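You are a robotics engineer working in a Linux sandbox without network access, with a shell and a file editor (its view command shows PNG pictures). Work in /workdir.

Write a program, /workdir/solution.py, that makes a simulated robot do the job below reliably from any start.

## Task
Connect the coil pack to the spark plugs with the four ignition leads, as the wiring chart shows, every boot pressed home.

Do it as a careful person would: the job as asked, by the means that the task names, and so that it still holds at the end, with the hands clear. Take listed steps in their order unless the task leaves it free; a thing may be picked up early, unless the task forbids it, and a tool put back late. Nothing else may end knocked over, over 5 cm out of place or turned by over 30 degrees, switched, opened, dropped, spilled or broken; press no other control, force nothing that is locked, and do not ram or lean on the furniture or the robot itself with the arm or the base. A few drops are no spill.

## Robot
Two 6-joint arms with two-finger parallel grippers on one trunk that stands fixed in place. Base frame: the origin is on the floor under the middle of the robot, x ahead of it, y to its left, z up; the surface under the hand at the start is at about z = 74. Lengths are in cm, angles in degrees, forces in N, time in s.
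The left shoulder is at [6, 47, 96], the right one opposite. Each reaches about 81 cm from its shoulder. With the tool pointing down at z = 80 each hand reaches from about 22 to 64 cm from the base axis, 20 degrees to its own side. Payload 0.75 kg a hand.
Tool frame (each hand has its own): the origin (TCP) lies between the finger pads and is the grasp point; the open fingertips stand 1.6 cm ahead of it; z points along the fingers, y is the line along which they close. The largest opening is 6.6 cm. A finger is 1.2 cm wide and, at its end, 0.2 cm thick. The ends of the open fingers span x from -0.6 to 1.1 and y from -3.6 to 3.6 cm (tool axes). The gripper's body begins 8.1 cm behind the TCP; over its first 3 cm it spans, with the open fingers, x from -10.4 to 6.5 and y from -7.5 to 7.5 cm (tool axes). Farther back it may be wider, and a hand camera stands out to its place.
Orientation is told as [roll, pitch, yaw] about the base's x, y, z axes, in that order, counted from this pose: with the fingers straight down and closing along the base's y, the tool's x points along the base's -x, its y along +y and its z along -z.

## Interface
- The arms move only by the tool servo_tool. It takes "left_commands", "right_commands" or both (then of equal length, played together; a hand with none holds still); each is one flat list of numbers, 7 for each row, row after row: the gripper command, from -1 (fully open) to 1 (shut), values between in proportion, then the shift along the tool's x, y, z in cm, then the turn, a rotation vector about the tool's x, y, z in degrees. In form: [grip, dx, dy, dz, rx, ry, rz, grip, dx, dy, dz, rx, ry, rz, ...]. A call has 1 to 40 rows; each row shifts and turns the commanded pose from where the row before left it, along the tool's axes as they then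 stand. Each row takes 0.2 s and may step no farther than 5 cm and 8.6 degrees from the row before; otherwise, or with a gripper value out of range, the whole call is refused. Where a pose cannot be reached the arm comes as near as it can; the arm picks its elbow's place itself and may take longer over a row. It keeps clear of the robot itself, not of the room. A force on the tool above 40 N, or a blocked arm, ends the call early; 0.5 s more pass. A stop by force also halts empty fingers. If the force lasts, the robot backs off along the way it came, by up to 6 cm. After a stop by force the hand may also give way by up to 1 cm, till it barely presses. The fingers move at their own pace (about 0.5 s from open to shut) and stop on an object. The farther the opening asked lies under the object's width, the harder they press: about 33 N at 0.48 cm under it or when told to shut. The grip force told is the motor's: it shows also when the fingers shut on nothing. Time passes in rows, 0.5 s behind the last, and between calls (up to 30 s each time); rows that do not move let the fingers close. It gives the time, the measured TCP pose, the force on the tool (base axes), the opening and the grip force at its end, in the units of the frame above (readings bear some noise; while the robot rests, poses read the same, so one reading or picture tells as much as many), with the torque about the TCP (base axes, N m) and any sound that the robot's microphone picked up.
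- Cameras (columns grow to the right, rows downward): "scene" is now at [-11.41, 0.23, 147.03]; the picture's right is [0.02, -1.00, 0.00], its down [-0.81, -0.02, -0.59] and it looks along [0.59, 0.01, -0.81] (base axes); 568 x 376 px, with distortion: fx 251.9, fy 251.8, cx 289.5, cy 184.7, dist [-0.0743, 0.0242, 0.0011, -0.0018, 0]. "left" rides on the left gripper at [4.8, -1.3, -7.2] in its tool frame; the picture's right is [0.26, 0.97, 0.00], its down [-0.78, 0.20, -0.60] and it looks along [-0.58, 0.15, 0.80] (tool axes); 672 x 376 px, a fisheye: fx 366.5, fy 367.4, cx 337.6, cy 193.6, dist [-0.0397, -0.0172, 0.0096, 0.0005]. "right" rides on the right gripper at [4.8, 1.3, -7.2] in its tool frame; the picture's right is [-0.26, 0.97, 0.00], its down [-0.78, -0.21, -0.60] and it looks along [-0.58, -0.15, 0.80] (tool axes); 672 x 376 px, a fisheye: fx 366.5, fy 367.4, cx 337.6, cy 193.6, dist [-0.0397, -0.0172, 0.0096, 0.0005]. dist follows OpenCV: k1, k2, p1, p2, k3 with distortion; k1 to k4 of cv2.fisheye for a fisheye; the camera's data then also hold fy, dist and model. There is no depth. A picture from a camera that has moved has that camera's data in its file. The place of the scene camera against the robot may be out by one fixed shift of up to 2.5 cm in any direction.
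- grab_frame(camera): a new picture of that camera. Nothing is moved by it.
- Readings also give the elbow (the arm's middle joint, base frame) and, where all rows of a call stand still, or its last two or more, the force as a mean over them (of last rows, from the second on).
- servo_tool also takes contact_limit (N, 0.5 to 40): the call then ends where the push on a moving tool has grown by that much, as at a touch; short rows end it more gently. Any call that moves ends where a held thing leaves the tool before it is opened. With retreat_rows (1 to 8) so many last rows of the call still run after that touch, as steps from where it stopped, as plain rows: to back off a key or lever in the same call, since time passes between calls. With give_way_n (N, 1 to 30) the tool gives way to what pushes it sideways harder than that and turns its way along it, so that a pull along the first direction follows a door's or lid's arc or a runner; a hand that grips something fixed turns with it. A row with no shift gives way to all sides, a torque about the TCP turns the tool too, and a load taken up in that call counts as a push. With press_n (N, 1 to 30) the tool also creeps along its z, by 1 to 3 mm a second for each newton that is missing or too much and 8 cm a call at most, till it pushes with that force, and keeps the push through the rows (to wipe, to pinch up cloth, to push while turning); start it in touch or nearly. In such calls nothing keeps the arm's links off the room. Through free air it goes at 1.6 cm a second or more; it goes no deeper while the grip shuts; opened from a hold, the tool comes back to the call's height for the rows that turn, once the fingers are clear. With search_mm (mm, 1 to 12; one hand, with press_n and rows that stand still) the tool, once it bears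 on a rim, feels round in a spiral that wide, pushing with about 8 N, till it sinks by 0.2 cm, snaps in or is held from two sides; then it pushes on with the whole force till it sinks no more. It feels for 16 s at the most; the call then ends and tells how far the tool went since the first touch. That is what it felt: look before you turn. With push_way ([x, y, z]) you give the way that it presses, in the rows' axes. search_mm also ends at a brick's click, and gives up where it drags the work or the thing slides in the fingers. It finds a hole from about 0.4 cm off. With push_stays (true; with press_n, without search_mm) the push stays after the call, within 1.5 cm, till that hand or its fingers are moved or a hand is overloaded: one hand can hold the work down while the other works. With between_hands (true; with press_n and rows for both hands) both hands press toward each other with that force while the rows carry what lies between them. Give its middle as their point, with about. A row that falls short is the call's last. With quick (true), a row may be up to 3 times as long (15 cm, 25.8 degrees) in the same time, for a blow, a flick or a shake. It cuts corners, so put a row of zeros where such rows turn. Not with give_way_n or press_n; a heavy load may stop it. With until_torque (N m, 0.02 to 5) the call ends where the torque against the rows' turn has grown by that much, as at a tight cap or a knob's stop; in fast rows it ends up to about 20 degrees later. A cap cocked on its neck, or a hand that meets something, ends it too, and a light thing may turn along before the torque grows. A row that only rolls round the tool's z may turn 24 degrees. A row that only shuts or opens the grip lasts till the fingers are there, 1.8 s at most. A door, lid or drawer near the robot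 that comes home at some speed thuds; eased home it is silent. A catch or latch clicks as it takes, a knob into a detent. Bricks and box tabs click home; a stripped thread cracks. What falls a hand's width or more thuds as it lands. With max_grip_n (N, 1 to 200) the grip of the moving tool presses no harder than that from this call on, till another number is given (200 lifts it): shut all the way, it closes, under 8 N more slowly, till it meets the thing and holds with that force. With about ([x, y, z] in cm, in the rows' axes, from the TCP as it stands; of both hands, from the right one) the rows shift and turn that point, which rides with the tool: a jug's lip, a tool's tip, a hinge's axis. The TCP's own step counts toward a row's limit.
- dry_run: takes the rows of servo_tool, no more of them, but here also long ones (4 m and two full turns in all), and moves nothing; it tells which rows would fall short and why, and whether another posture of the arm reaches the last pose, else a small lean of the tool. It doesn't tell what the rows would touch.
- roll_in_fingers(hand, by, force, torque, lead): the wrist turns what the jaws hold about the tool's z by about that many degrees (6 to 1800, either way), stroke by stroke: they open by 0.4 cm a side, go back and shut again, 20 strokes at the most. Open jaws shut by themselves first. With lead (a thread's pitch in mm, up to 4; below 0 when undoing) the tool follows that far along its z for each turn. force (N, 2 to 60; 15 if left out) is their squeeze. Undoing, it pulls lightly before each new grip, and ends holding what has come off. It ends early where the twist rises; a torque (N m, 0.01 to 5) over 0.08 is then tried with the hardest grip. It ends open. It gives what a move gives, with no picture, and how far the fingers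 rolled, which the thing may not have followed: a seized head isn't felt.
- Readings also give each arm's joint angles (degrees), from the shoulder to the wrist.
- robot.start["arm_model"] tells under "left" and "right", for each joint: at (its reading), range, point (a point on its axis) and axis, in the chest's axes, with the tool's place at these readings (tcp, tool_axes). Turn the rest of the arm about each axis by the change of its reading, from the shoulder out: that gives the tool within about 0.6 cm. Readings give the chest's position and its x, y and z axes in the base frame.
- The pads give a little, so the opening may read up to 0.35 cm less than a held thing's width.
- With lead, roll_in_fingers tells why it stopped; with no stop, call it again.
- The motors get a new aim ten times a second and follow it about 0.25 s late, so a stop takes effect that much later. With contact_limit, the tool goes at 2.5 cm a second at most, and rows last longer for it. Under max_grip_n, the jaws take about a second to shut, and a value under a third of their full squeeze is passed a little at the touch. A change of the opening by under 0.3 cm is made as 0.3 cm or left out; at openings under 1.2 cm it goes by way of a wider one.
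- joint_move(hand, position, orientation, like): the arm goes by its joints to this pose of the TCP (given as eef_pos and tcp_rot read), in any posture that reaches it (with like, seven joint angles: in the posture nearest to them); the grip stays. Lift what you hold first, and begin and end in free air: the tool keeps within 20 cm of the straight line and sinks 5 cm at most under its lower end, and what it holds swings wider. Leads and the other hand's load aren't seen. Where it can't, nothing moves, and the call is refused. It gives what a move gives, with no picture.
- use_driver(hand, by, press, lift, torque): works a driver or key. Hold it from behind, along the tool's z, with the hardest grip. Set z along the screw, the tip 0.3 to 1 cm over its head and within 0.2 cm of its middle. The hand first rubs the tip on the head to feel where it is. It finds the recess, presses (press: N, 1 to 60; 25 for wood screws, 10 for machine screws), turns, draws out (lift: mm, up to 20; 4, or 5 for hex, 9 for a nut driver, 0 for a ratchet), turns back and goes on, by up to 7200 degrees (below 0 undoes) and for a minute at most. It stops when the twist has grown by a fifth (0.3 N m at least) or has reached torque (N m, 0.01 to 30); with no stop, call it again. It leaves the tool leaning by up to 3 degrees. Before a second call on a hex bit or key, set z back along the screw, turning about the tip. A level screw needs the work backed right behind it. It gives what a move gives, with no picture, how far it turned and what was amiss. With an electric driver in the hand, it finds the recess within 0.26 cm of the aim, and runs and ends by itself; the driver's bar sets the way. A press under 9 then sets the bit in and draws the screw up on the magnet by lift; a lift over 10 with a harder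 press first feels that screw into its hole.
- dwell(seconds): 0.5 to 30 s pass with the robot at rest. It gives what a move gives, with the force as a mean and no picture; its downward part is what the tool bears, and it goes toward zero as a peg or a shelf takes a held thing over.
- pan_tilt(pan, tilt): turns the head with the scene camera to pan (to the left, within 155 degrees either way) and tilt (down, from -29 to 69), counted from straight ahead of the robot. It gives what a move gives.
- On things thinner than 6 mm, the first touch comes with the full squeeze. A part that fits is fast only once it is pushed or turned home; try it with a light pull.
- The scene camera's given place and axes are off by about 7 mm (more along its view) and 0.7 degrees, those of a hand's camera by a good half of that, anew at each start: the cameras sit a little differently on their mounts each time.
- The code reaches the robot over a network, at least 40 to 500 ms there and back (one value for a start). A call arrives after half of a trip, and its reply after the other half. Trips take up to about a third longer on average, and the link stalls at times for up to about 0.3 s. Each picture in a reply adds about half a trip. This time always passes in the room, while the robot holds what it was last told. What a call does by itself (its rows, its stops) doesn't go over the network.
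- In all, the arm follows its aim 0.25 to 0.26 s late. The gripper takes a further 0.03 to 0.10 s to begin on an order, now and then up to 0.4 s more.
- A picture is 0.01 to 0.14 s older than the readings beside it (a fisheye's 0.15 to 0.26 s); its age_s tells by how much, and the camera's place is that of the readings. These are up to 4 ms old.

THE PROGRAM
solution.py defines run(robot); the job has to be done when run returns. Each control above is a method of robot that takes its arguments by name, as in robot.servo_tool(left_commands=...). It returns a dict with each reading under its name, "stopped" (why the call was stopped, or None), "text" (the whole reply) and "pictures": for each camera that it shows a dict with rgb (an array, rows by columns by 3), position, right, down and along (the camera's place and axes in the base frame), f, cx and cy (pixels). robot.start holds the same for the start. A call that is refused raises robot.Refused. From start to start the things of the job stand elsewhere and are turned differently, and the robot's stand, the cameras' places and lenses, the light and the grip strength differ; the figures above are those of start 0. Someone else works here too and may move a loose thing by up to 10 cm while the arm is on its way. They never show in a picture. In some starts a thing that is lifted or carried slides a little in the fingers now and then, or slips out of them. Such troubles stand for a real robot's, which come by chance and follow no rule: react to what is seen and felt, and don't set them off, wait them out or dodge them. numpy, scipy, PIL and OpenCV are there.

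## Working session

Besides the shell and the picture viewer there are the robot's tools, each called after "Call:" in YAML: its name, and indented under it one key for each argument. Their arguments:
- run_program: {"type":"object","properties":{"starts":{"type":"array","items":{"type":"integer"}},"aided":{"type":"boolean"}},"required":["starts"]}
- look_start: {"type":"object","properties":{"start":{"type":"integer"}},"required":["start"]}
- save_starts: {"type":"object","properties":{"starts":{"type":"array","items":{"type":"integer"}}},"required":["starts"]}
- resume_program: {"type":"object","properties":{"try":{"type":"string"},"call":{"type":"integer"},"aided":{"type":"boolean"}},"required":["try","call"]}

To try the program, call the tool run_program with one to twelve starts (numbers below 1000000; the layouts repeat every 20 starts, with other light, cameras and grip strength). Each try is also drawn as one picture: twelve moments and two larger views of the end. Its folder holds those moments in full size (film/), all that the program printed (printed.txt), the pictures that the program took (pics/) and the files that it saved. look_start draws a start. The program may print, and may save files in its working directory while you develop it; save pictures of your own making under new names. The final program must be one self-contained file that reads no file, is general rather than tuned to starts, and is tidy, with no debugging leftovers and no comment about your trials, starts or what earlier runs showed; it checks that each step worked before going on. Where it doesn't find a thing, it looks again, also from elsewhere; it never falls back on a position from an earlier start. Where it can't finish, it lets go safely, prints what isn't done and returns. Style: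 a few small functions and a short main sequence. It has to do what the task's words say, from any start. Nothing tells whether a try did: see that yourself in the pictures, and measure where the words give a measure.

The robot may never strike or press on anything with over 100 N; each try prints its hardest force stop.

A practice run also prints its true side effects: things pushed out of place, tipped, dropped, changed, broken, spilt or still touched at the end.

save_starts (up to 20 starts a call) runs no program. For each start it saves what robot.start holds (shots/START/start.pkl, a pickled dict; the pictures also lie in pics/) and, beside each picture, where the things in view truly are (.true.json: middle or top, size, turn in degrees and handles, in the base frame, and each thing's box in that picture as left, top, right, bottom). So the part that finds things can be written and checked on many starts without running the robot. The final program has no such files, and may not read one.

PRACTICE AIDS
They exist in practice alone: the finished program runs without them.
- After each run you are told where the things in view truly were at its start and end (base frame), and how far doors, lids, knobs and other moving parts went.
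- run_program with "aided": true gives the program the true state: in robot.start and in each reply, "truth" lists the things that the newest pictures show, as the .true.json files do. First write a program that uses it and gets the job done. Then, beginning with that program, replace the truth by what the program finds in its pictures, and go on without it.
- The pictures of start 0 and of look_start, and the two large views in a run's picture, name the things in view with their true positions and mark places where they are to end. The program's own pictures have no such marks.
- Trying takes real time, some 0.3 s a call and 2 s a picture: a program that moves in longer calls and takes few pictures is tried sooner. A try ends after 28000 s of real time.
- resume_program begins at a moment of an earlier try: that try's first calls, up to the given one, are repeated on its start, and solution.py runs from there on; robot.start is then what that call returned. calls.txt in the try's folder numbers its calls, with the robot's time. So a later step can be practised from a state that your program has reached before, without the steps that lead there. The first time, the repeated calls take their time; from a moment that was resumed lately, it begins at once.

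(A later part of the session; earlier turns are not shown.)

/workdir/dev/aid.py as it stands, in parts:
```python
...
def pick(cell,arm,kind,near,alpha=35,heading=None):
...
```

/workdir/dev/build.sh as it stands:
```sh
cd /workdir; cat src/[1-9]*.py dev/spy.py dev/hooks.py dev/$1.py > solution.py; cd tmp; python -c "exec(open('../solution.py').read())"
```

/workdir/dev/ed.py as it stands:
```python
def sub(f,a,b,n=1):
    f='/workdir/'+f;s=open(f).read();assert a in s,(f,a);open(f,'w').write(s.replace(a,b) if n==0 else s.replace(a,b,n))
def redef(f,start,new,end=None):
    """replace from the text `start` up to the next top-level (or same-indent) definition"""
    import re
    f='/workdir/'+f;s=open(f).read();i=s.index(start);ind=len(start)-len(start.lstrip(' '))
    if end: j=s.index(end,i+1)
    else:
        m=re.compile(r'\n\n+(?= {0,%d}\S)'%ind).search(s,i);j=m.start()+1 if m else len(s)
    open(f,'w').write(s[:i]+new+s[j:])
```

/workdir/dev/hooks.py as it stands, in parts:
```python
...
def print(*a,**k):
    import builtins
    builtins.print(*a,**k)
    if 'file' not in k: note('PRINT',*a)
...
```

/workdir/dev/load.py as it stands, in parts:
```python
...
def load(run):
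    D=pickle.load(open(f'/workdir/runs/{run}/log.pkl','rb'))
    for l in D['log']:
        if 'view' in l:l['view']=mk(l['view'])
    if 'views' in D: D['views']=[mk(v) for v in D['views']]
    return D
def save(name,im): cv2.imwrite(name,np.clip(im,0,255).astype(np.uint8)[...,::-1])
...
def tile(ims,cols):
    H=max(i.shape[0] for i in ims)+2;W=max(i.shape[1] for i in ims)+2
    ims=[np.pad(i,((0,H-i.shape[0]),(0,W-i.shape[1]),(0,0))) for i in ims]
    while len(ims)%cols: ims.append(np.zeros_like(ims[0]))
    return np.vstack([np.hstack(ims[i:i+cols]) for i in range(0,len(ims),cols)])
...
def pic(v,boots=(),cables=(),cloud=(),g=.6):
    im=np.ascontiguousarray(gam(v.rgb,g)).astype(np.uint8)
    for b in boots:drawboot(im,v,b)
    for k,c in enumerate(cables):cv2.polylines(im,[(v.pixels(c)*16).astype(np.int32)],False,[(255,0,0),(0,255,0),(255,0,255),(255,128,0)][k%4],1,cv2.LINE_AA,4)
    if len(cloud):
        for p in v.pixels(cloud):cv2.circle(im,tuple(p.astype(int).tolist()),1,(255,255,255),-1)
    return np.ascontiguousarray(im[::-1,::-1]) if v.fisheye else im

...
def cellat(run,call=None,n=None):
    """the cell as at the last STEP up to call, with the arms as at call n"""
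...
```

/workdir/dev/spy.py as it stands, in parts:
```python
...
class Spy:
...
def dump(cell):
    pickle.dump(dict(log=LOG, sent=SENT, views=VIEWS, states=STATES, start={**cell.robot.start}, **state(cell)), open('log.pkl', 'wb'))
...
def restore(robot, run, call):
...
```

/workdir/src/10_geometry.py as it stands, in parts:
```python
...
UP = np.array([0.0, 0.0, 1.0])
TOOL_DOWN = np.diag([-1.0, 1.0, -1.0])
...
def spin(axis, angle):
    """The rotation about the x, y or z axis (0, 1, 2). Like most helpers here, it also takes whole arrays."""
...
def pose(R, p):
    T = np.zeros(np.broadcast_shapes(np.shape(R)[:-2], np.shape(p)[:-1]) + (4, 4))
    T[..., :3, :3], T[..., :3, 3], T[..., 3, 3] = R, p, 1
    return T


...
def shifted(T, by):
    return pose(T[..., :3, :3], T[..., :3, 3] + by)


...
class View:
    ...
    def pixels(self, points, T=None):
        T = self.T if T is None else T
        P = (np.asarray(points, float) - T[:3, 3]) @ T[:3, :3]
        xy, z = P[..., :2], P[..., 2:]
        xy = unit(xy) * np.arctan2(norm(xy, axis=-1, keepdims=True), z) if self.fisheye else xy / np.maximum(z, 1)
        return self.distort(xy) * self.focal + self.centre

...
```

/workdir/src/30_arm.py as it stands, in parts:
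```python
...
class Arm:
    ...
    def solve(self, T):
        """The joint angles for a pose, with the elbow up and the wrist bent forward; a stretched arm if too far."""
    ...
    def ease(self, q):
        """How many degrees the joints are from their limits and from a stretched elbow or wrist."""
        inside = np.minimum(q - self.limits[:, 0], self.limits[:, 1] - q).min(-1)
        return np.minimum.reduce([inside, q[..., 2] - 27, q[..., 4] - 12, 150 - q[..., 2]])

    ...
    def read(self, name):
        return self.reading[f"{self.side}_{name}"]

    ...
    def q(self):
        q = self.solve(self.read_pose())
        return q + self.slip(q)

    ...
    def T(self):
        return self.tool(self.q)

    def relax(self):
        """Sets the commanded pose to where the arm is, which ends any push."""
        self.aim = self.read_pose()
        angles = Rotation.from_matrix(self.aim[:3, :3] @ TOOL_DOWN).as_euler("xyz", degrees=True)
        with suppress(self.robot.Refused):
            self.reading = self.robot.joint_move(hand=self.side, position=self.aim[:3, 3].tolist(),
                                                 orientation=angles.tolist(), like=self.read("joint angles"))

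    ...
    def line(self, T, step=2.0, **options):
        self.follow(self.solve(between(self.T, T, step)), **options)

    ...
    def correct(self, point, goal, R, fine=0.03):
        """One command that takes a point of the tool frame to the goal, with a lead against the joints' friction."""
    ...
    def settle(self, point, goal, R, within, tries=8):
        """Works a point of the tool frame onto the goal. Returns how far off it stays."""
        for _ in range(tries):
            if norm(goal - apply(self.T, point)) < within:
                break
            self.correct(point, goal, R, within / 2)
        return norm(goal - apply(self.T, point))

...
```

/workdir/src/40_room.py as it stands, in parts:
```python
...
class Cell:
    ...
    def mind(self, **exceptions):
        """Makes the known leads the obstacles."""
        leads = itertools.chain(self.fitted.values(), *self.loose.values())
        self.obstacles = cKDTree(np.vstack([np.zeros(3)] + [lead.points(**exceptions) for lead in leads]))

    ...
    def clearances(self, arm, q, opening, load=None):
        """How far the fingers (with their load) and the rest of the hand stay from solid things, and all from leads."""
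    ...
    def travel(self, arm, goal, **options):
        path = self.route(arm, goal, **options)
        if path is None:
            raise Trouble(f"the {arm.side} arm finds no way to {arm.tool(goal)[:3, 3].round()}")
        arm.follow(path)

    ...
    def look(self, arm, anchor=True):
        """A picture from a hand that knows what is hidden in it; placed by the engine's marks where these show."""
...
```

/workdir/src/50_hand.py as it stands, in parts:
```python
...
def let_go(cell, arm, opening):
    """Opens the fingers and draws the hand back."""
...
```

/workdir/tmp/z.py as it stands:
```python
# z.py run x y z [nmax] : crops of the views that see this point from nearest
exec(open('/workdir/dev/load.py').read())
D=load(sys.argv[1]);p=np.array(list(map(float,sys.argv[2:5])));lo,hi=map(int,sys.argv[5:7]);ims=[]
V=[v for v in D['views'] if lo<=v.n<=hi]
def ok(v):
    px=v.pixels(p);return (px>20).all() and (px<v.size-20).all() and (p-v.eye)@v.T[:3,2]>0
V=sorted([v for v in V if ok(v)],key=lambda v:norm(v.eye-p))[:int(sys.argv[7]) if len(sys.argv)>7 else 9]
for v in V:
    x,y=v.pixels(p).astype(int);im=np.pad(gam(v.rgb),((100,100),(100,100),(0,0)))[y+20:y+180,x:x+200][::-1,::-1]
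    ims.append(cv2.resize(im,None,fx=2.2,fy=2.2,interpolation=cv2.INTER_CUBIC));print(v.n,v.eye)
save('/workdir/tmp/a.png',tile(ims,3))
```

View /workdir/tmp/a.png

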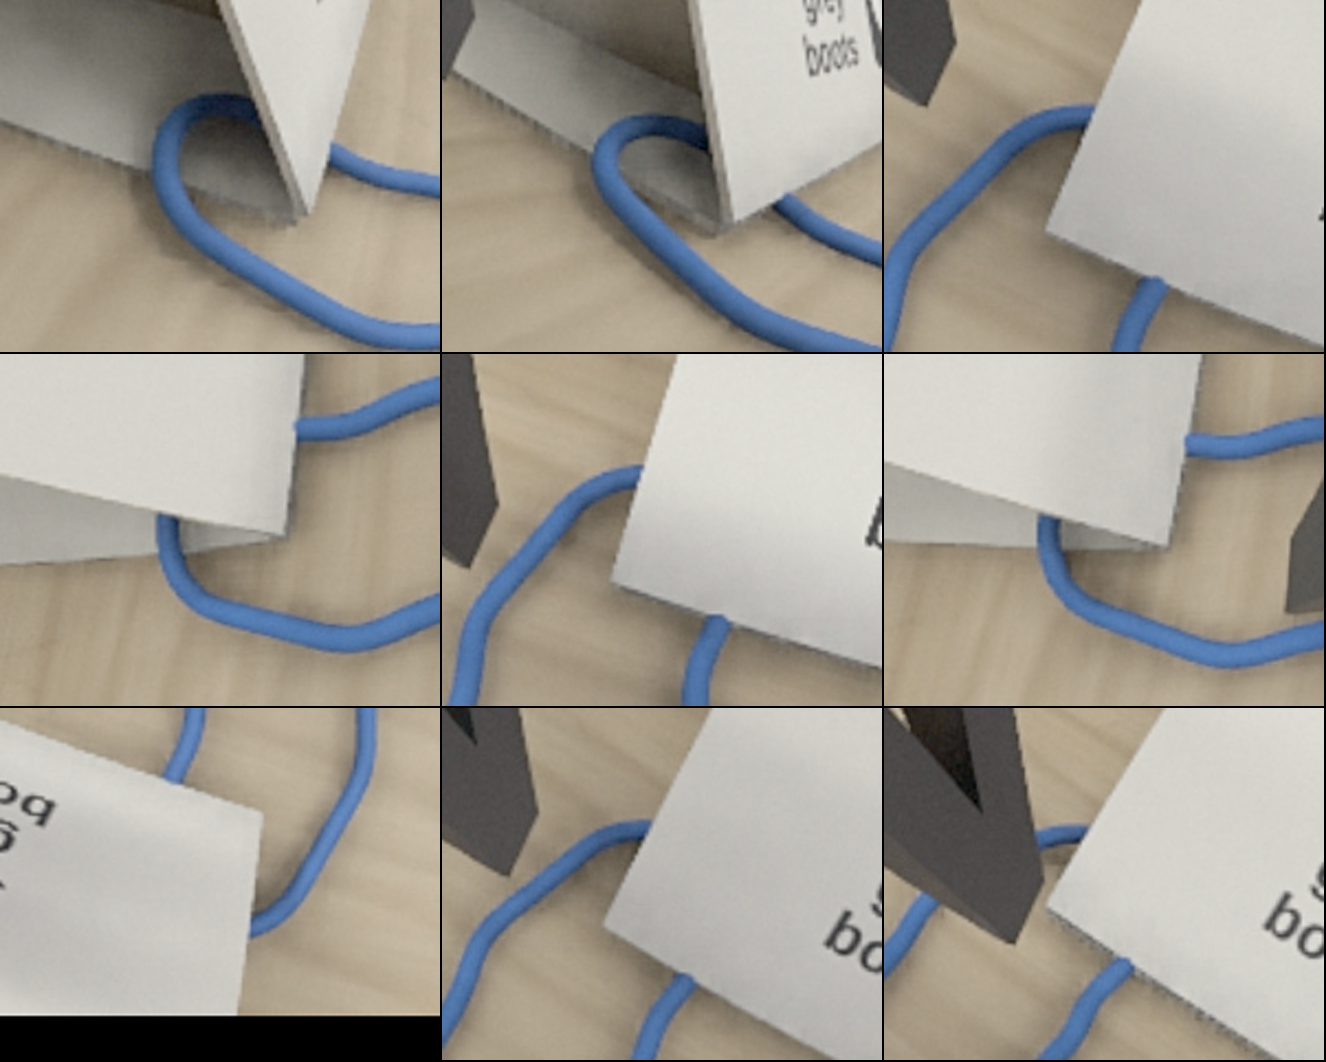

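View /workdir/tmp/b.png

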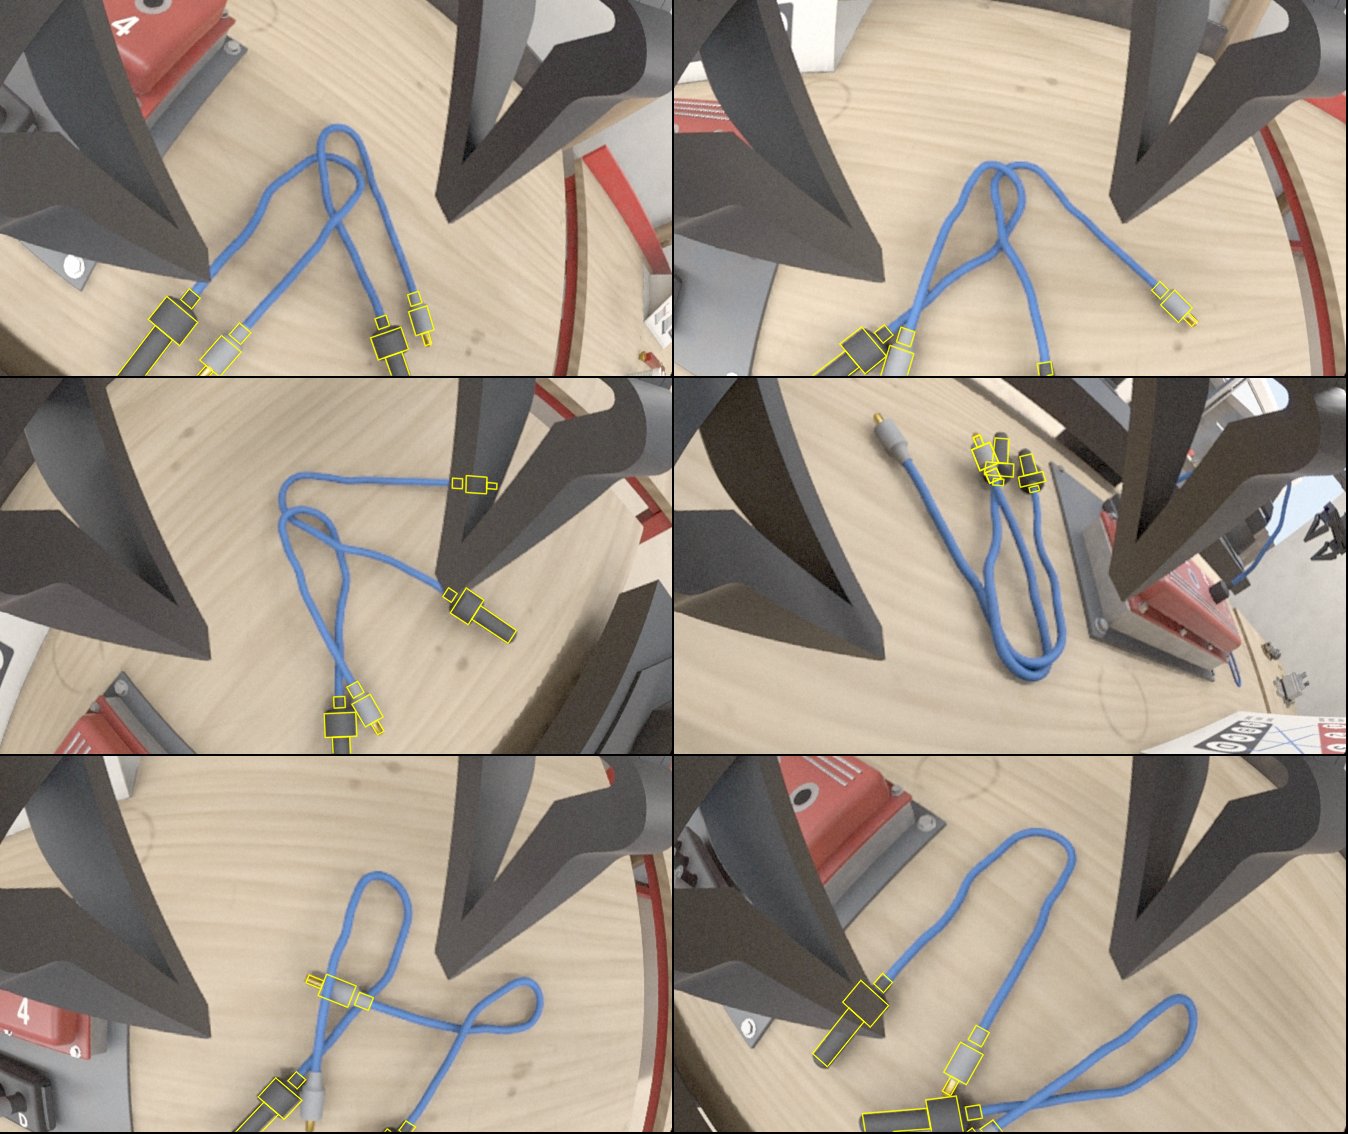

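```bash
cd /workdir; python - <<'E'
exec(open('/workdir/dev/load.py').read())
D=load('035_start4');print(D['chart'].round(2),D['engine'].round(2))
p=np.array([72,-18,84.])
V=[v for v in D['views'] if v.n>680]
def sc(v):
    px=v.pixels(p);return norm((px-v.size/2)/v.size)+(0 if (p-v.eye)@v.T[:3,2]>0 else 9)
V=sorted(V,key=sc)[:24];pick=[]
for v in V:
    if all(norm(v.eye-u.eye)>12 for u in pick):pick.append(v)
for v in pick[:6]:print(v.n,v.eye)
save('/workdir/tmp/a.png',tile([pic(v) for v in pick[:6]],2))
E
cp tmp/a.png tmp/b.png; python tmp/z.py 035_start4 62 -32 74.5 0 640
```

```text
[[  0.87   0.15   0.46  64.8 ]
 [ -0.13   0.99  -0.07 -13.53]
 [ -0.47   0.     0.88  74.  ]
 [  0.     0.     0.     1.  ]] [[ 1.   -0.01  0.   53.04]
 [ 0.01  1.    0.   -4.75]
 [ 0.    0.    1.   74.  ]
 [ 0.    0.    0.    1.  ]]
784 [ 46.12 -34.1  103.55]
1022 [ 67.62 -53.24  93.96]
790 [ 48.06 -33.98  86.58]
693 [27.38 11.07 98.45]
842 [ 51.26 -51.6  104.32]
1001 [28.67 -2.16 97.27]
230 [ 45.98 -40.44  85.41]
233 [ 52.37 -30.97  93.86]
227 [ 48.24 -46.77  84.63]
236 [ 53.33 -25.61  94.64]
623 [ 46.72 -30.38  91.63]
635 [ 41.38 -34.74  85.45]
626 [ 39.05 -33.72  85.4 ]
611 [ 62.75 -49.57  93.52]
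617 [ 60.29 -36.47 100.73]
```

View /workdir/tmp/b.png

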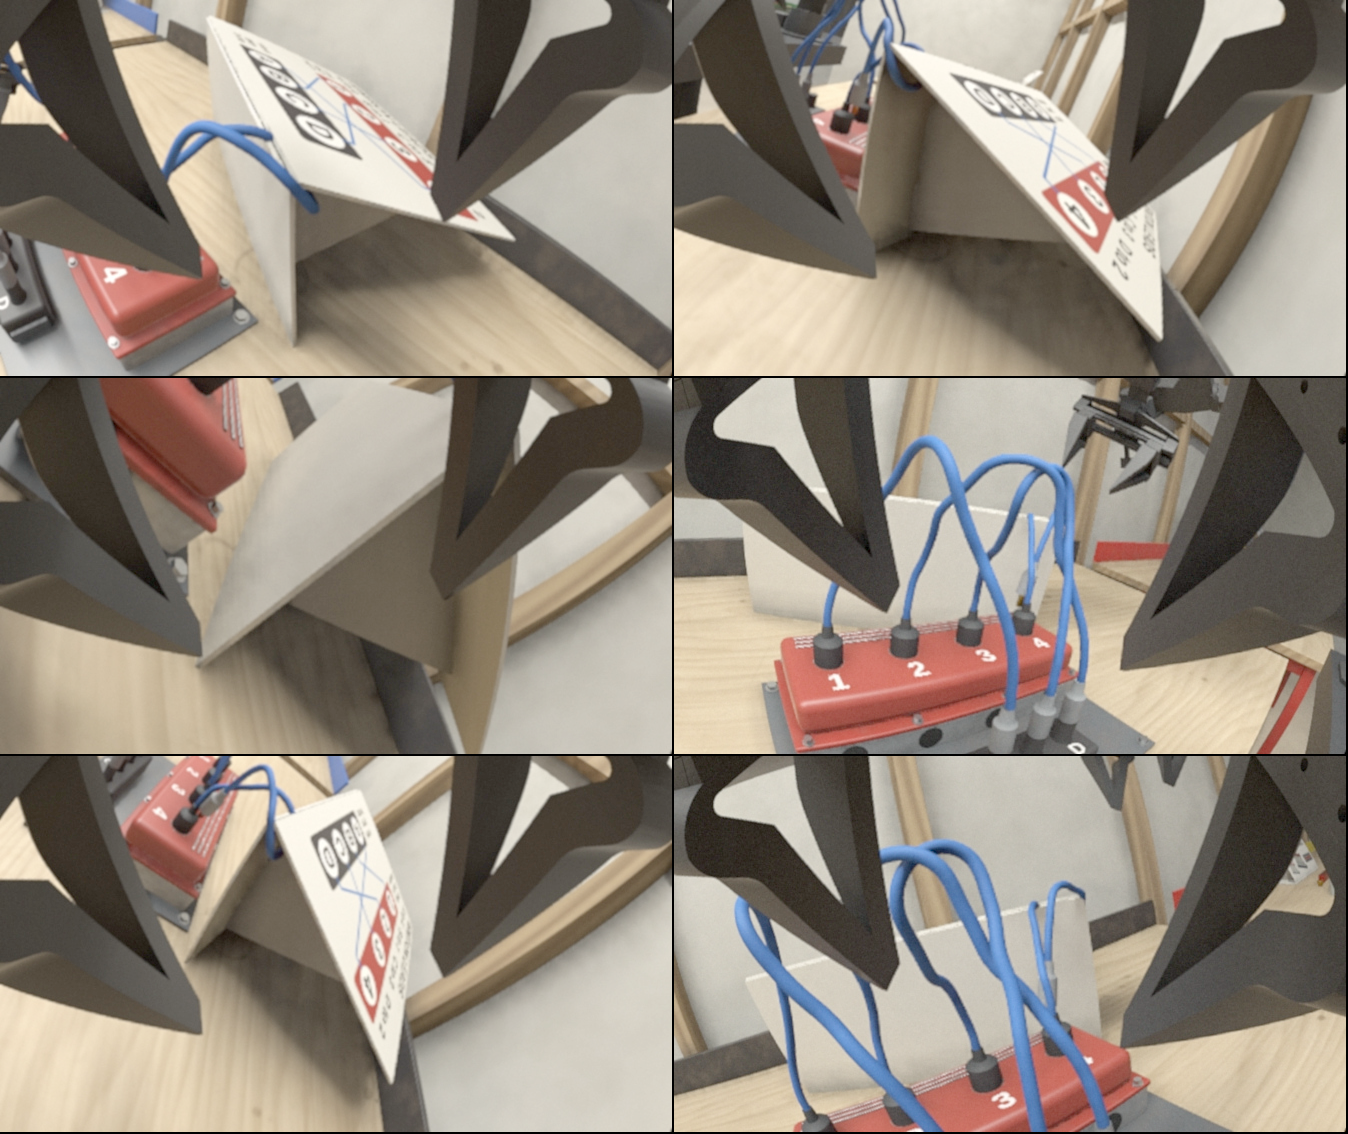

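View /workdir/tmp/a.png

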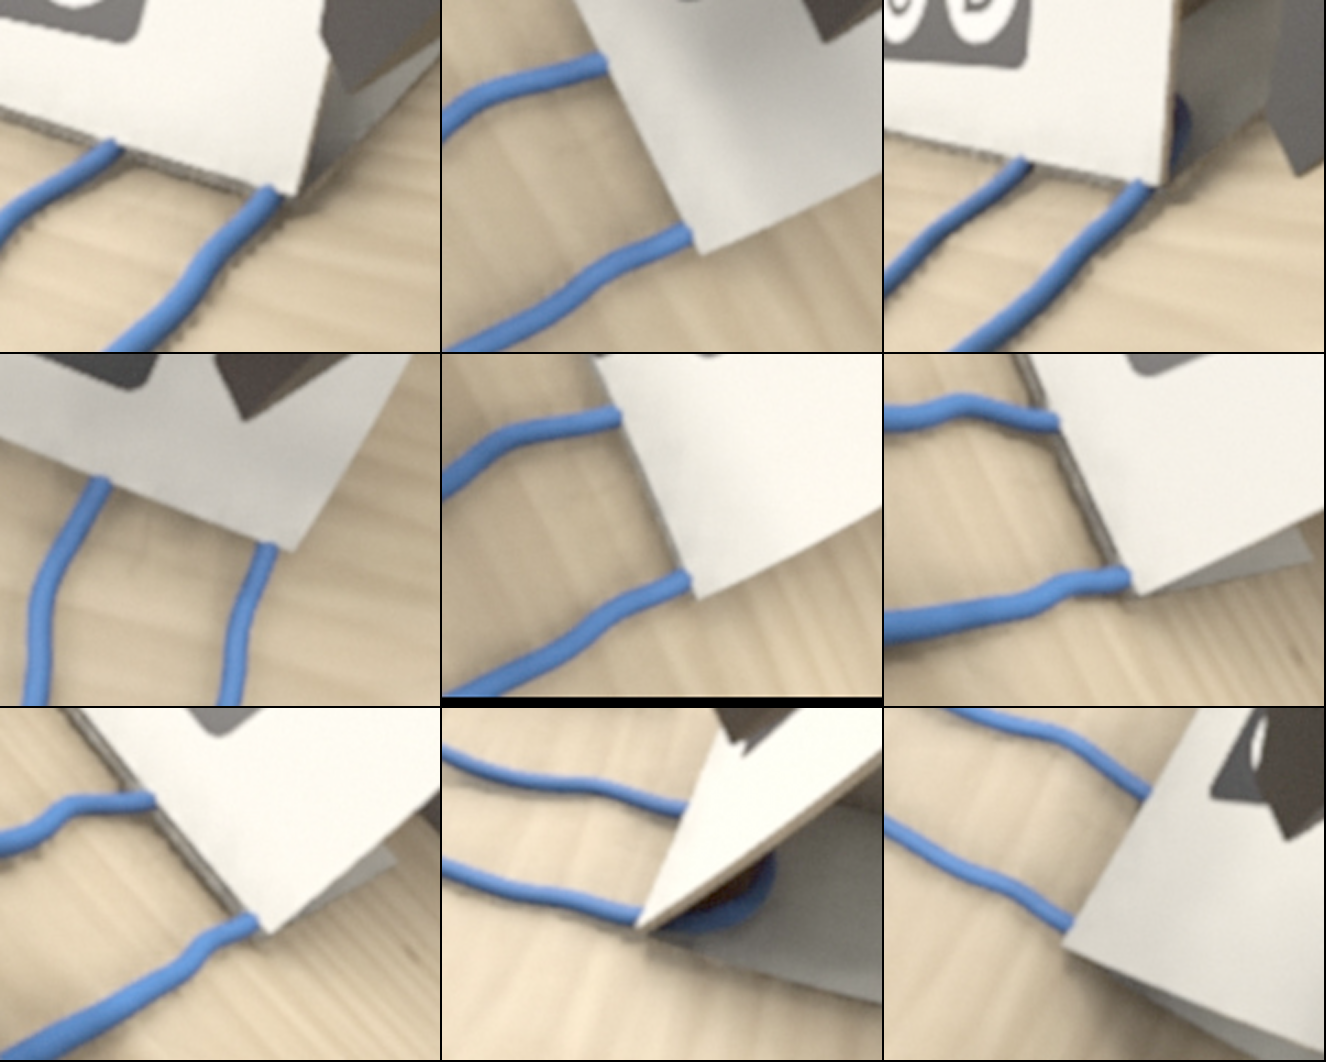

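```bash
cd /workdir; cat > dev/sweep.py <<'E'
RUN,CALL,SIDE='035_start13',409,0
ALPHA,PITCH,G0=20,42,5.2
PICS=[]
def snap(cell,arm,tag=''):
    v=cell.look(arm,anchor=False);PICS.append(255*(v.rgb[::-1,::-1]/255)**.7)
    print(tag,[(t['name'][:6],t['centre'],t['yaw'],t['tilt']) for t in cell.robot.truth if 'chart' in t['name'] or 'grey' in t['name'] and t['centre'][2]<79 and t['centre'][1]*(1-2*SIDE)>0])
def sheet(x0,x1,y0,y1,cols=4,z=2):
    ims=[cv2.resize(p[y0:y1,x0:x1],None,fx=z,fy=z,interpolation=cv2.INTER_CUBIC) for p in PICS]
    while len(ims)%cols: ims.append(ims[0]*0)
    cv2.imwrite('sheet.png',np.vstack([np.hstack(ims[i:i+cols]) for i in range(0,len(ims),cols)])[...,::-1])
def run(robot):
    D=pickle.load(open(f'/workdir/runs/{RUN}/log.pkl','rb'))
    robot=Spy(robot);cell=restore(robot,RUN,max(k for k in D['states'] if k<=CALL));robot.n=CALL;arm=cell.arms[SIDE];arm.opening=0;arm.relax()
    cell.loose[arm]=[];cell.mind()
    let_go(cell,arm,4)
    s=arm.sign;C=cell.chart;y=C[:3,1];x=np.cross(y,UP);K=C[:3,3]+21*s*y
    F=np.column_stack([x,y,UP]);R=F@spin(2,-s*ALPHA)@spin(1,PITCH-90)@TOOL_DOWN;u=s*R[:,1]
    def at(g):
        Q=K-s*y*g/np.cos(np.radians(ALPHA))+0.1*UP-0.2*x
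        return pose(R,Q+u*g/2-R@[1.1,0,1.6])
    T=at(G0);print(T,arm.solve(T),cell.clearances(arm,arm.solve(T)[None],G0))
    arm.opening=G0
    cell.travel(arm,arm.solve(shifted(T,5*UP-3*x)));snap(cell,arm,'hover')
    arm.line(shifted(T,1.2*UP-0.7*x),step=1);arm.settle(np.zeros(3),T[:3,3]+0.8*UP-0.5*x,R,0.15);snap(cell,arm,'near')
    arm.settle(np.zeros(3),T[:3,3],R,0.1,tries=5);snap(cell,arm,f'at {arm.T[:3,3]-T[:3,3]}')
    for g in np.arange(G0-0.6,0,-0.6):
        arm.opening=g if g>1.2 else 0;T=at(max(g,0.6))
        arm.correct(np.zeros(3),T[:3,3],R);arm.settle(np.zeros(3),T[:3,3],R,0.12,tries=2)
        snap(cell,arm,f'{g:.1f} {arm.T[:3,3]-T[:3,3]} {arm.read("contact_force")} {arm.read("width")} {arm.read("grasp_force")}')
    for k in (1.5,3):
        arm.line(shifted(T,k*s*y+0.3*UP),step=0.5);snap(cell,arm,f'out {k} {arm.read("contact_force")}')
    sheet(170,500,60,300,z=1.05)
    dump(cell)
E
sh dev/build.sh sweep
```

```text
(no output)
```

Call:
resume_program:
  try: "035_start13"
  call: 409
  aided: true

```text
start 13: the program crashed; ended at 805 s after 4 calls; force stops 0; side effects: none; picture: runs/037_start13/film.png
truly, at the start (base frame, cm): blue ignition lead middle [54.7, 50.9, 74.6]; long black boot middle [41.5, 47.7, 75.3], turned -66.0 degrees; short grey boot middle [45.1, 44.1, 74.8], turned -67.0 degrees; blue ignition lead middle [56.5, 29.2, 74.8]; long black boot middle [43.2, 31.1, 75.3], turned -86.0 degrees; short grey boot middle [45.0, 26.4, 74.8], turned -88.0 degrees; blue ignition lead middle [43.3, -21.7, 74.6]; long black boot middle [29.9, -19.6, 75.3], turned -89.0 degrees; short grey boot middle [31.9, -24.4, 74.8], turned -89.0 degrees; blue ignition lead middle [56.0, -36.8, 74.6]; long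 black boot middle [44.5, -29.7, 75.3], turned -111.0 degrees; short grey boot middle [44.5, -34.9, 74.8], turned -112.0 degrees; wiring chart middle [69.9, 8.8, 87.4], turned -90.0 degrees
truly, at the end (base frame, cm): blue ignition lead middle [41.5, 4.5, 92.4]; long black boot middle [48.0, 8.5, 80.2], turned -107.0 degrees; short grey boot middle [35.5, -0.4, 80.8], turned -111.0 degrees; blue ignition lead middle [56.5, 29.3, 74.8]; long black boot middle [43.2, 31.2, 75.3], turned -86.0 degrees; short grey boot middle [45.0, 26.4, 74.9], turned -88.0 degrees; blue ignition lead middle [41.0, 2.7, 92.1]; long black boot middle [48.0, 1.5, 80.2], turned -14.0 degrees; short grey boot middle [35.5, 3.2, 80.8], turned -105.0 degrees; blue ignition lead middle [56.0, -36.8, 74.6]; long black boot middle [44.5, -29.7, 75.3], turned -111.0 degrees; short grey boot middle [44.5, -34.9, 74.8], turned -112.0 degrees; wiring chart middle [69.9, 8.8, 87.4], turned -90.0 degrees
[[-0.62  0.36  0.69 61.31]
 [ 0.24  0.93 -0.27 26.83]
 [-0.74  0.   -0.67 75.99]
 [ 0.    0.    0.    1.  ]] [  19.64   45.2    96.58  173.37    9.84 -174.48] [[-1.71  1.71  3.65]]
Traceback (most recent call last):
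  File "solution.py", line 1790, in run
    cell.travel(arm,arm.solve(shifted(T,5*UP-3*x)));snap(cell,arm,'hover')
    ~~~~~~~~~~~^^^^^^^^^^^^^^^^^^^^^^^^^^^^^^^^^^^^
  File "solution.py", line 943, in travel
    raise Trouble(f"the {arm.side} arm finds no way to {arm.tool(goal)[:3, 3].round()}")
<run_path>.Trouble: the left arm finds no way to [58. 27. 81.]
```

```bash
cd /workdir; python - <<'E'
exec(open('/workdir/dev/load.py').read())
for run,call,side in (('035_start13',363,0),('035_start4',604,1)):
    cell,D=cellat(run,call);arm=cell.arms[side];print(arm.limits,arm.lengths);cell.loose[arm]=[];cell.mind()
    s=arm.sign;C=cell.chart;y=C[:3,1];x=np.cross(y,UP);K=C[:3,3]+21*s*y;print(K)
    for PITCH in (40,48,55,62,70):
      for ALPHA in (10,20,30,40,50):
        F=np.column_stack([x,y,UP]);R=F@spin(2,-s*ALPHA)@spin(1,PITCH-90)@TOOL_DOWN;u=s*R[:,1];g=3
        T=pose(R,K-s*y*g/np.cos(np.radians(ALPHA))+0.1*UP-0.2*x+u*g/2-R@[1.1,0,1.6]);q=arm.solve(T)
        print(PITCH,ALPHA,q.round(),arm.ease(q).round(),cell.clearances(arm,q[None],g)[0,1].round(1),end=' | ')
      print()
E
```

```text
[[-168.  168.]
 [ -97.   63.]
 [   9.  171.]
 [-168.  168.]
 [ -98.  119.]
 [-168.  168.]] (np.float64(30.585880729513086), np.float64(30.002028264769034), np.float64(19.974128266334933))
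[61.11 29.77 74.  ]
40 10 [  22.   44.  100. -150.   16.  158.] 4.0 1.6 | 40 20 [  18.   45.  100.  171.   15. -173.] -5.0 1.6 | 40 30 [  15.   45.   98.  133.   17. -145.] 5.0 1.6 | 40 40 [  12.   47.   94.  107.   23. -128.] 11.0 1.6 | 40 50 [  11.   49.   88.   90.   30. -118.] 14.0 1.6 | 
48 10 [ 21.  44.  95. -94.   7. 102.] -5.0 1.7 | 48 20 [  18.   44.   95.  109.    2. -111.] -10.0 2.8 | 48 30 [ 16.  45.  93.  82.  10. -93.] -2.0 3.0 | 48 40 [ 14.  47.  89.  73.  19. -93.] 7.0 3.0 | 48 50 [ 12.  49.  84.  65.  28. -94.] 14.0 2.4 | 
55 10 [ 21.  45.  89. -26.  13.  33.] 1.0 1.9 | 55 20 [ 18.  45.  89.   8.  12. -10.] -0.0 2.5 | 55 30 [ 16.  46.  87.  33.  16. -44.] 4.0 3.0 | 55 40 [ 15.  47.  83.  42.  22. -62.] 10.0 2.7 | 55 50 [ 14.  50.  79.  44.  30. -72.] 13.0 1.5 | 
62 10 [ 20.  46.  82. -11.  24.  18.] 12.0 1.7 | 62 20 [19. 47. 82.  3. 24. -5.] 12.0 1.6 | 62 30 [ 17.  48.  80.  15.  26. -26.] 14.0 1.3 | 62 40 [ 16.  49.  77.  23.  31. -43.] 14.0 1.1 | 62 50 [ 15.  51.  72.  28.  36. -55.] 12.0 0.6 | 
70 10 [20. 50. 73. -5. 38. 12.] 13.0 -0.1 | 70 20 [19. 50. 72.  1. 38. -3.] 13.0 -0.5 | 70 30 [ 18.  51.  70.   7.  40. -18.] 12.0 -0.7 | 70 40 [ 17.  52.  67.  12.  42. -31.] 11.0 -0.7 | 70 50 [ 17.  54.  63.  15.  47. -43.] 9.0 -0.4 | 
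[[-168.  168.]
 [ -97.   63.]
 [   9.  171.]
 [-168.  168.]
 [ -98.  119.]
 [-168.  168.]] (np.float64(30.583930421056085), np.float64(29.999983333328704), np.float64(19.974638920391026))
[ 61.72 -34.3   74.  ]
40 10 [  19.   44.  101. -135.   19.  148.] 7.0 1.6 | 40 20 [  15.   44.  101. -169.   15.  172.] -4.0 1.6 | 40 30 [  12.   45.  100.  152.   16. -159.] 4.0 1.6 | 40 40 [   9.   46.   97.  120.   20. -136.] 8.0 1.6 | 40 50 [   7.   48.   92.   98.   26. -123.] 14.0 1.6 | 
48 10 [ 18.  44.  96. -90.  11. 102.] -1.0 3.0 | 48 20 [  15.   44.   96. -118.    3.  121.] -9.0 3.0 | 48 30 [ 13.  44.  94.  92.   6. -99.] -6.0 3.0 | 48 40 [ 10.  45.  92.  78.  14. -94.] 2.0 3.0 | 48 50 [  9.  47.  87.  69.  23. -93.] 11.0 2.4 | 
55 10 [ 17.  44.  90. -38.  15.  50.] 3.0 4.1 | 55 20 [ 15.  44.  90. -11.  11.  13.] -1.0 3.4 | 55 30 [ 13.  45.  89.  23.  13. -30.] 1.0 3.0 | 55 40 [ 11.  46.  86.  39.  19. -54.] 7.0 2.7 | 55 50 [ 10.  48.  82.  43.  26. -67.] 14.0 1.5 | 
62 10 [ 17.  46.  83. -17.  25.  29.] 13.0 2.1 | 62 20 [15. 46. 83. -4. 23.  7.] 11.0 1.6 | 62 30 [ 13.  47.  82.   9.  24. -16.] 12.0 1.3 | 62 40 [ 12.  48.  79.  20.  28. -35.] 15.0 1.1 | 62 50 [ 11.  50.  75.  26.  33. -49.] 13.0 0.6 | 
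70 10 [16. 49. 74. -8. 38. 20.] 14.0 -0.1 | 70 20 [15. 49. 74. -2. 37.  4.] 14.0 -0.5 | 70 30 [ 14.  50.  72.   4.  38. -11.] 13.0 -0.7 | 70 40 [ 13.  51.  70.  10.  40. -25.] 12.0 -0.7 | 70 50 [ 13.  53.  66.  14.  44. -37.] 10.0 -0.4 | 
```

```bash
cd /workdir; sed -i 's/^ALPHA,PITCH,G0=.*/ALPHA,PITCH,G0=25,59,4.8/' dev/sweep.py; sh dev/build.sh sweep
```

```text
(no output)
```

Call:
resume_program:
  try: "035_start13"
  call: 409
  aided: true

```text
start 13: the program ran to its end; ended at 861 s after 67 calls; force stops 0; side effects: ht lead is still touched; picture: runs/038_start13/film.png
truly, at the start (base frame, cm): blue ignition lead middle [54.7, 50.9, 74.6]; long black boot middle [41.5, 47.7, 75.3], turned -66.0 degrees; short grey boot middle [45.1, 44.1, 74.8], turned -67.0 degrees; blue ignition lead middle [56.5, 29.2, 74.8]; long black boot middle [43.2, 31.1, 75.3], turned -86.0 degrees; short grey boot middle [45.0, 26.4, 74.8], turned -88.0 degrees; blue ignition lead middle [43.3, -21.7, 74.6]; long black boot middle [29.9, -19.6, 75.3], turned -89.0 degrees; short grey boot middle [31.9, -24.4, 74.8], turned -89.0 degrees; blue ignition lead middle [56.0, -36.8, 74.6]; long black boot middle [44.5, -29.7, 75.3], turned -111.0 degrees; short grey boot middle [44.5, -34.9, 74.8], turned -112.0 degrees; wiring chart middle [69.9, 8.8, 87.4], turned -90.0 degrees
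truly, at the end (base frame, cm): blue ignition lead middle [41.5, 4.5, 92.4]; long black boot middle [48.0, 8.5, 80.2], turned -107.0 degrees; short grey boot middle [35.5, -0.4, 80.8], turned -111.0 degrees; blue ignition lead middle [60.1, 32.6, 74.9]; long black boot middle [46.8, 34.2, 75.3], turned -88.0 degrees; short grey boot middle [48.8, 32.2, 74.8], turned -88.0 degrees; blue ignition lead middle [41.0, 2.7, 92.1]; long black boot middle [48.0, 1.5, 80.2], turned -14.0 degrees; short grey boot middle [35.5, 3.2, 80.8], turned -105.0 degrees; blue ignition lead middle [56.0, -36.8, 74.6]; long black boot middle [44.5, -29.7, 75.3], turned -111.0 degrees; short grey boot middle [44.5, -34.9, 74.8], turned -112.0 degrees; wiring chart middle [70.7, 11.7, 87.5], turned -97.0 degrees
[[-0.77  0.44  0.46 61.97]
 [ 0.38  0.9  -0.23 26.58]
 [-0.52  0.   -0.86 76.04]
 [ 0.    0.    0.    1.  ]] [ 18.76  47.17  81.83  10.9   20.55 -16.57] [[-2.23  1.85  3.65]]
hover [('short ', [45.0, 26.4, 74.9], -88.0, 90), ('wiring', [69.9, 8.8, 87.4], -90.0, 1)]
near [('short ', [48.1, 26.2, 74.9], -87.0, 90), ('wiring', [71.6, 7.7, 87.4], -93.0, 1)]
at [-0.18  0.01 -0.17] [('short ', [48.9, 26.3, 74.9], -88.0, 90), ('wiring', [71.9, 7.3, 87.4], -94.0, 0)]
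4.2 [-0.14  0.11 -0.17] [9.2, -3.3, -6.1] 4.18 0.0 [('short ', [48.9, 26.3, 74.9], -88.0, 90), ('wiring', [71.9, 7.3, 87.4], -94.0, 0)]
3.6 [-0.19  0.08 -0.12] [6.6, -1.9, -5.2] 3.59 0.0 [('short ', [48.9, 26.3, 74.9], -88.0, 90), ('wiring', [71.9, 7.3, 87.4], -94.0, 0)]
3.0 [-0.18 -0.04 -0.14] [-0.4, -1.3, -4.7] 2.99 0.1 [('short ', [49.0, 26.7, 74.9], -85.0, 90), ('wiring', [72.0, 7.4, 87.4], -94.0, 1)]
2.4 [-0.14  0.08 -0.01] [-0.8, -1.9, -3.7] 2.41 0.7 [('short ', [49.1, 29.0, 74.9], -94.0, 91), ('wiring', [71.9, 8.3, 87.4], -95.0, 1)]
1.8 [-0.04 -0.    0.04] [10.7, -3.8, -2.9] 1.84 0.2 [('short ', [49.0, 29.2, 74.8], -92.0, 90), ('wiring', [71.7, 8.9, 87.5], -95.0, 1)]
1.2 [-0.09 -0.21  0.03] [-4.1, -2.3, 6.5] 0.59 29.9 [('short ', [49.2, 30.1, 74.8], -87.0, 90), ('wiring', [71.6, 9.1, 87.5], -96.0, 1)]
0.6 [-0.21 -0.37  0.02] [2.3, -3.7, -0.3] 0.59 29.8 [('short ', [49.1, 30.7, 74.8], -89.0, 90), ('wiring', [71.4, 9.6, 87.5], -96.0, 1)]
-0.0 [-0.09 -0.26  0.03] [-1.3, -0.9, 7.1] 0.59 30.3 [('short ', [49.1, 30.8, 74.8], -89.0, 90), ('wiring', [71.4, 9.8, 87.5], -96.0, 1)]
out 1.5 [9.4, -6.2, 0.4] [('short ', [48.9, 31.4, 74.8], -89.0, 90), ('wiring', [71.0, 10.4, 87.5], -96.0, 1)]
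out 3 [7.2, -6.2, 0.3] [('short ', [48.8, 32.2, 74.8], -88.0, 90), ('wiring', [70.7, 11.7, 87.5], -97.0, 1)]
[ WARN:0@102.395] global loadsave.cpp:1063 imwrite_ Unsupported depth image for selected encoder is fallbacked to CV_8U.
```

View /workdir/runs/038_start13/sheet.png

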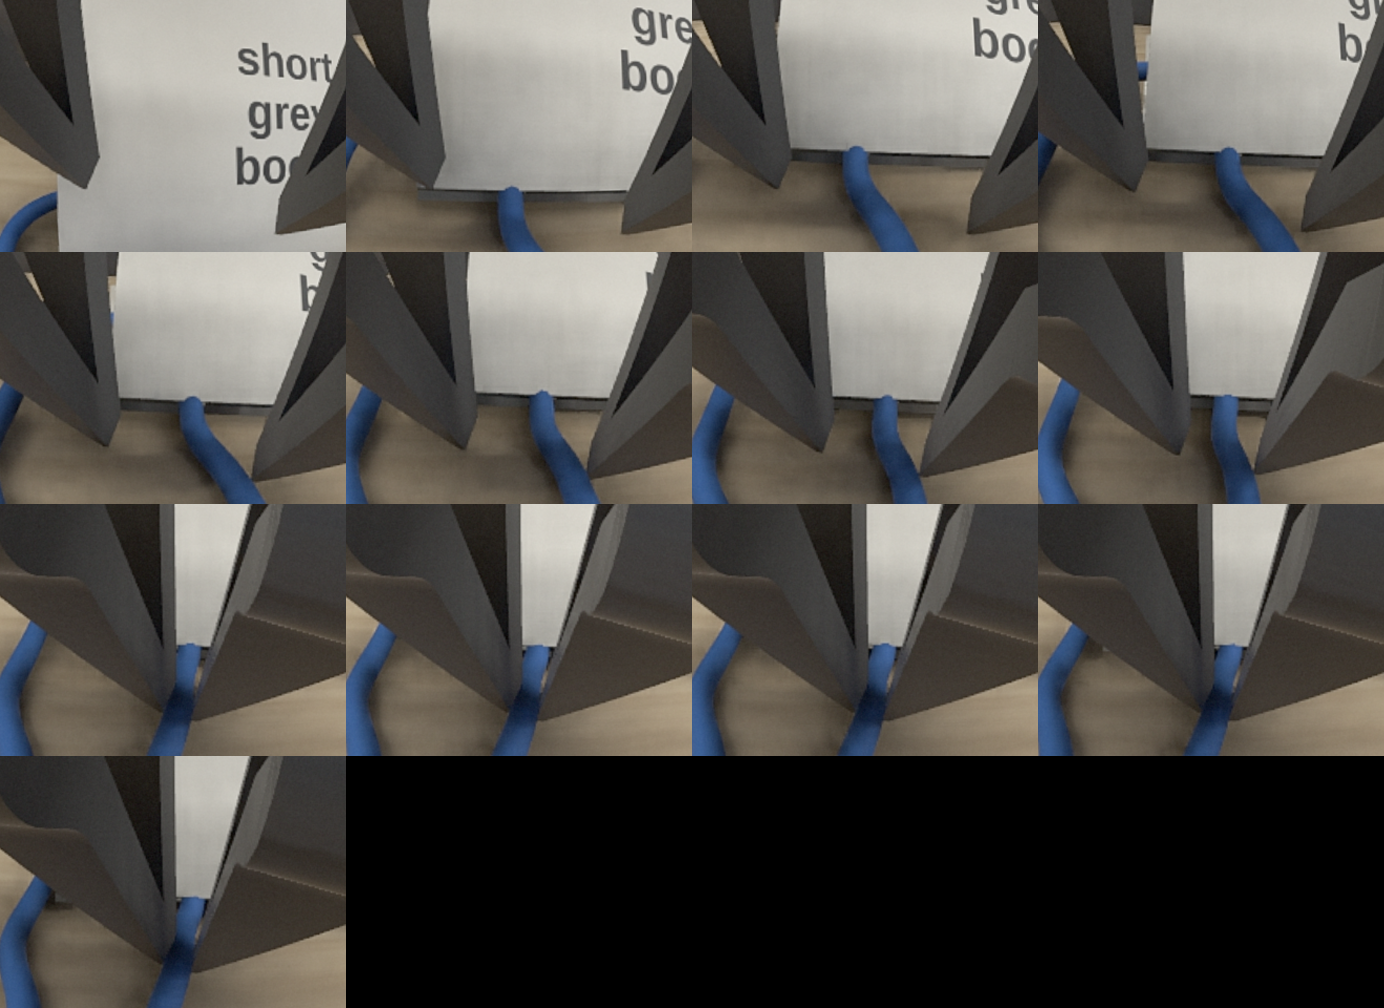

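```bash
cd /workdir; python - <<'E'
exec(open('dev/ed.py').read())
sub('dev/sweep.py',"""        Q=K-s*y*g/np.cos(np.radians(ALPHA))+0.1*UP-0.2*x
        return pose(R,Q+u*g/2-R@[1.1,0,1.6])""","""        Q=K-s*y*(g*np.cos(np.radians(ALPHA))-0.8*g/G0)+0.85*UP+(0.3+0.4*(1-g/G0))*x
        return pose(R,Q+u*g/2-R@[-0.5,0,1.6])""")
sub('dev/sweep.py','25,59,4.8','28,59,6.0')
E
sh dev/build.sh sweep
```

```text
(no output)
```

Call:
resume_program:
  try: "035_start13"
  call: 409
  aided: true

```text
start 13: the program crashed; ended at 835 s after 36 calls; force stops 0; side effects: lead chart is still touched; ht lead is still touched; picture: runs/039_start13/film.png
truly, at the start (base frame, cm): blue ignition lead middle [54.7, 50.9, 74.6]; long black boot middle [41.5, 47.7, 75.3], turned -66.0 degrees; short grey boot middle [45.1, 44.1, 74.8], turned -67.0 degrees; blue ignition lead middle [56.5, 29.2, 74.8]; long black boot middle [43.2, 31.1, 75.3], turned -86.0 degrees; short grey boot middle [45.0, 26.4, 74.8], turned -88.0 degrees; blue ignition lead middle [43.3, -21.7, 74.6]; long black boot middle [29.9, -19.6, 75.3], turned -89.0 degrees; short grey boot middle [31.9, -24.4, 74.8], turned -89.0 degrees; blue ignition lead middle [56.0, -36.8, 74.6]; long black boot middle [44.5, -29.7, 75.3], turned -111.0 degrees; short grey boot middle [44.5, -34.9, 74.8], turned -112.0 degrees; wiring chart middle [69.9, 8.8, 87.4], turned -90.0 degrees
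truly, at the end (base frame, cm): blue ignition lead middle [41.5, 4.5, 92.4]; long black boot middle [48.0, 8.5, 80.2], turned -107.0 degrees; short grey boot middle [35.5, -0.4, 80.8], turned -111.0 degrees; blue ignition lead middle [57.6, 30.3, 74.8]; long black boot middle [44.3, 32.0, 75.3], turned -88.0 degrees; short grey boot middle [46.3, 29.9, 74.8], turned -95.0 degrees; blue ignition lead middle [41.0, 2.7, 92.1]; long black boot middle [48.0, 1.5, 80.2], turned -14.0 degrees; short grey boot middle [35.5, 3.2, 80.8], turned -105.0 degrees; blue ignition lead middle [56.0, -36.8, 74.6]; long black boot middle [44.5, -29.7, 75.3], turned -111.0 degrees; short grey boot middle [44.5, -34.9, 74.8], turned -112.0 degrees; wiring chart middle [70.4, 9.4, 87.4], turned -91.0 degrees
[[-0.75  0.49  0.45 61.68]
 [ 0.42  0.87 -0.25 28.49]
 [-0.52  0.   -0.86 75.96]
 [ 0.    0.    0.    1.  ]] [ 16.1   46.13  84.22  19.52  20.39 -29.63] [[-0.57  2.05  3.65]]
hover [('short ', [45.0, 26.4, 74.8], -88.0, 90), ('wiring', [69.9, 8.8, 87.4], -90.0, 1)]
near [('short ', [45.0, 26.3, 74.8], -89.0, 90), ('wiring', [69.9, 8.8, 87.4], -90.0, 1)]
at [ 0.06 -0.08  0.05] [('short ', [45.9, 26.3, 74.8], -88.0, 90), ('wiring', [70.5, 8.6, 87.3], -90.0, 0)]
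5.4 [-0.02 -0.13 -0.1 ] [9.2, -4.6, -1.9] 5.34 0.0 [('short ', [46.1, 26.1, 74.9], -87.0, 90), ('wiring', [70.6, 8.7, 87.4], -91.0, 0)]
4.8 [-0.22 -0.01 -0.08] [-7.5, -1.7, 6.2] 4.85 0.0 [('short ', [46.0, 26.3, 74.9], -85.0, 90), ('wiring', [70.3, 9.4, 87.4], -91.0, 1)]
Traceback (most recent call last):
  File "solution.py", line 1795, in run
    arm.correct(np.zeros(3),T[:3,3],R);arm.settle(np.zeros(3),T[:3,3],R,0.12,tries=2)
    ~~~~~~~~~~~^^^^^^^^^^^^^^^^^^^^^^^
  File "solution.py", line 817, in correct
    self.send([self.tool(np.where(moves, read + need + lead, ordered))])
    ~~~~~~~~~^^^^^^^^^^^^^^^^^^^^^^^^^^^^^^^^^^^^^^^^^^^^^^^^^^^^^^^^^^^
  File "solution.py", line 1678, in g
    r = f(*a, **k); after(r, *a, **k); return r
  File "solution.py", line 783, in send
    raise Trouble(f"the {self.side} arm was stopped ({stopped})")
<run_path>.Trouble: the left arm was stopped (stopped in row 1 (left hand): the held thing left the tool; the commanded pose is now the measured one)
```

```bash
cd /workdir; python - <<'E'
exec(open('dev/ed.py').read())
sub('dev/sweep.py',"""        arm.correct(np.zeros(3),T[:3,3],R);arm.settle(np.zeros(3),T[:3,3],R,0.12,tries=2)""","""        with suppress(Trouble): arm.correct(np.zeros(3),T[:3,3],R)
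        with suppress(Trouble): arm.settle(np.zeros(3),T[:3,3],R,0.12,tries=2)""")
sub('dev/sweep.py',"""        arm.line(shifted(T,k*s*y+0.3*UP),step=0.5);""","""        with suppress(Trouble): arm.line(shifted(T,k*s*y+0.3*UP),step=0.5)
        """)
sub('dev/sweep.py',"**.7)","**.7)",0)
E
sh dev/build.sh sweep
```

```text
(no output)
```

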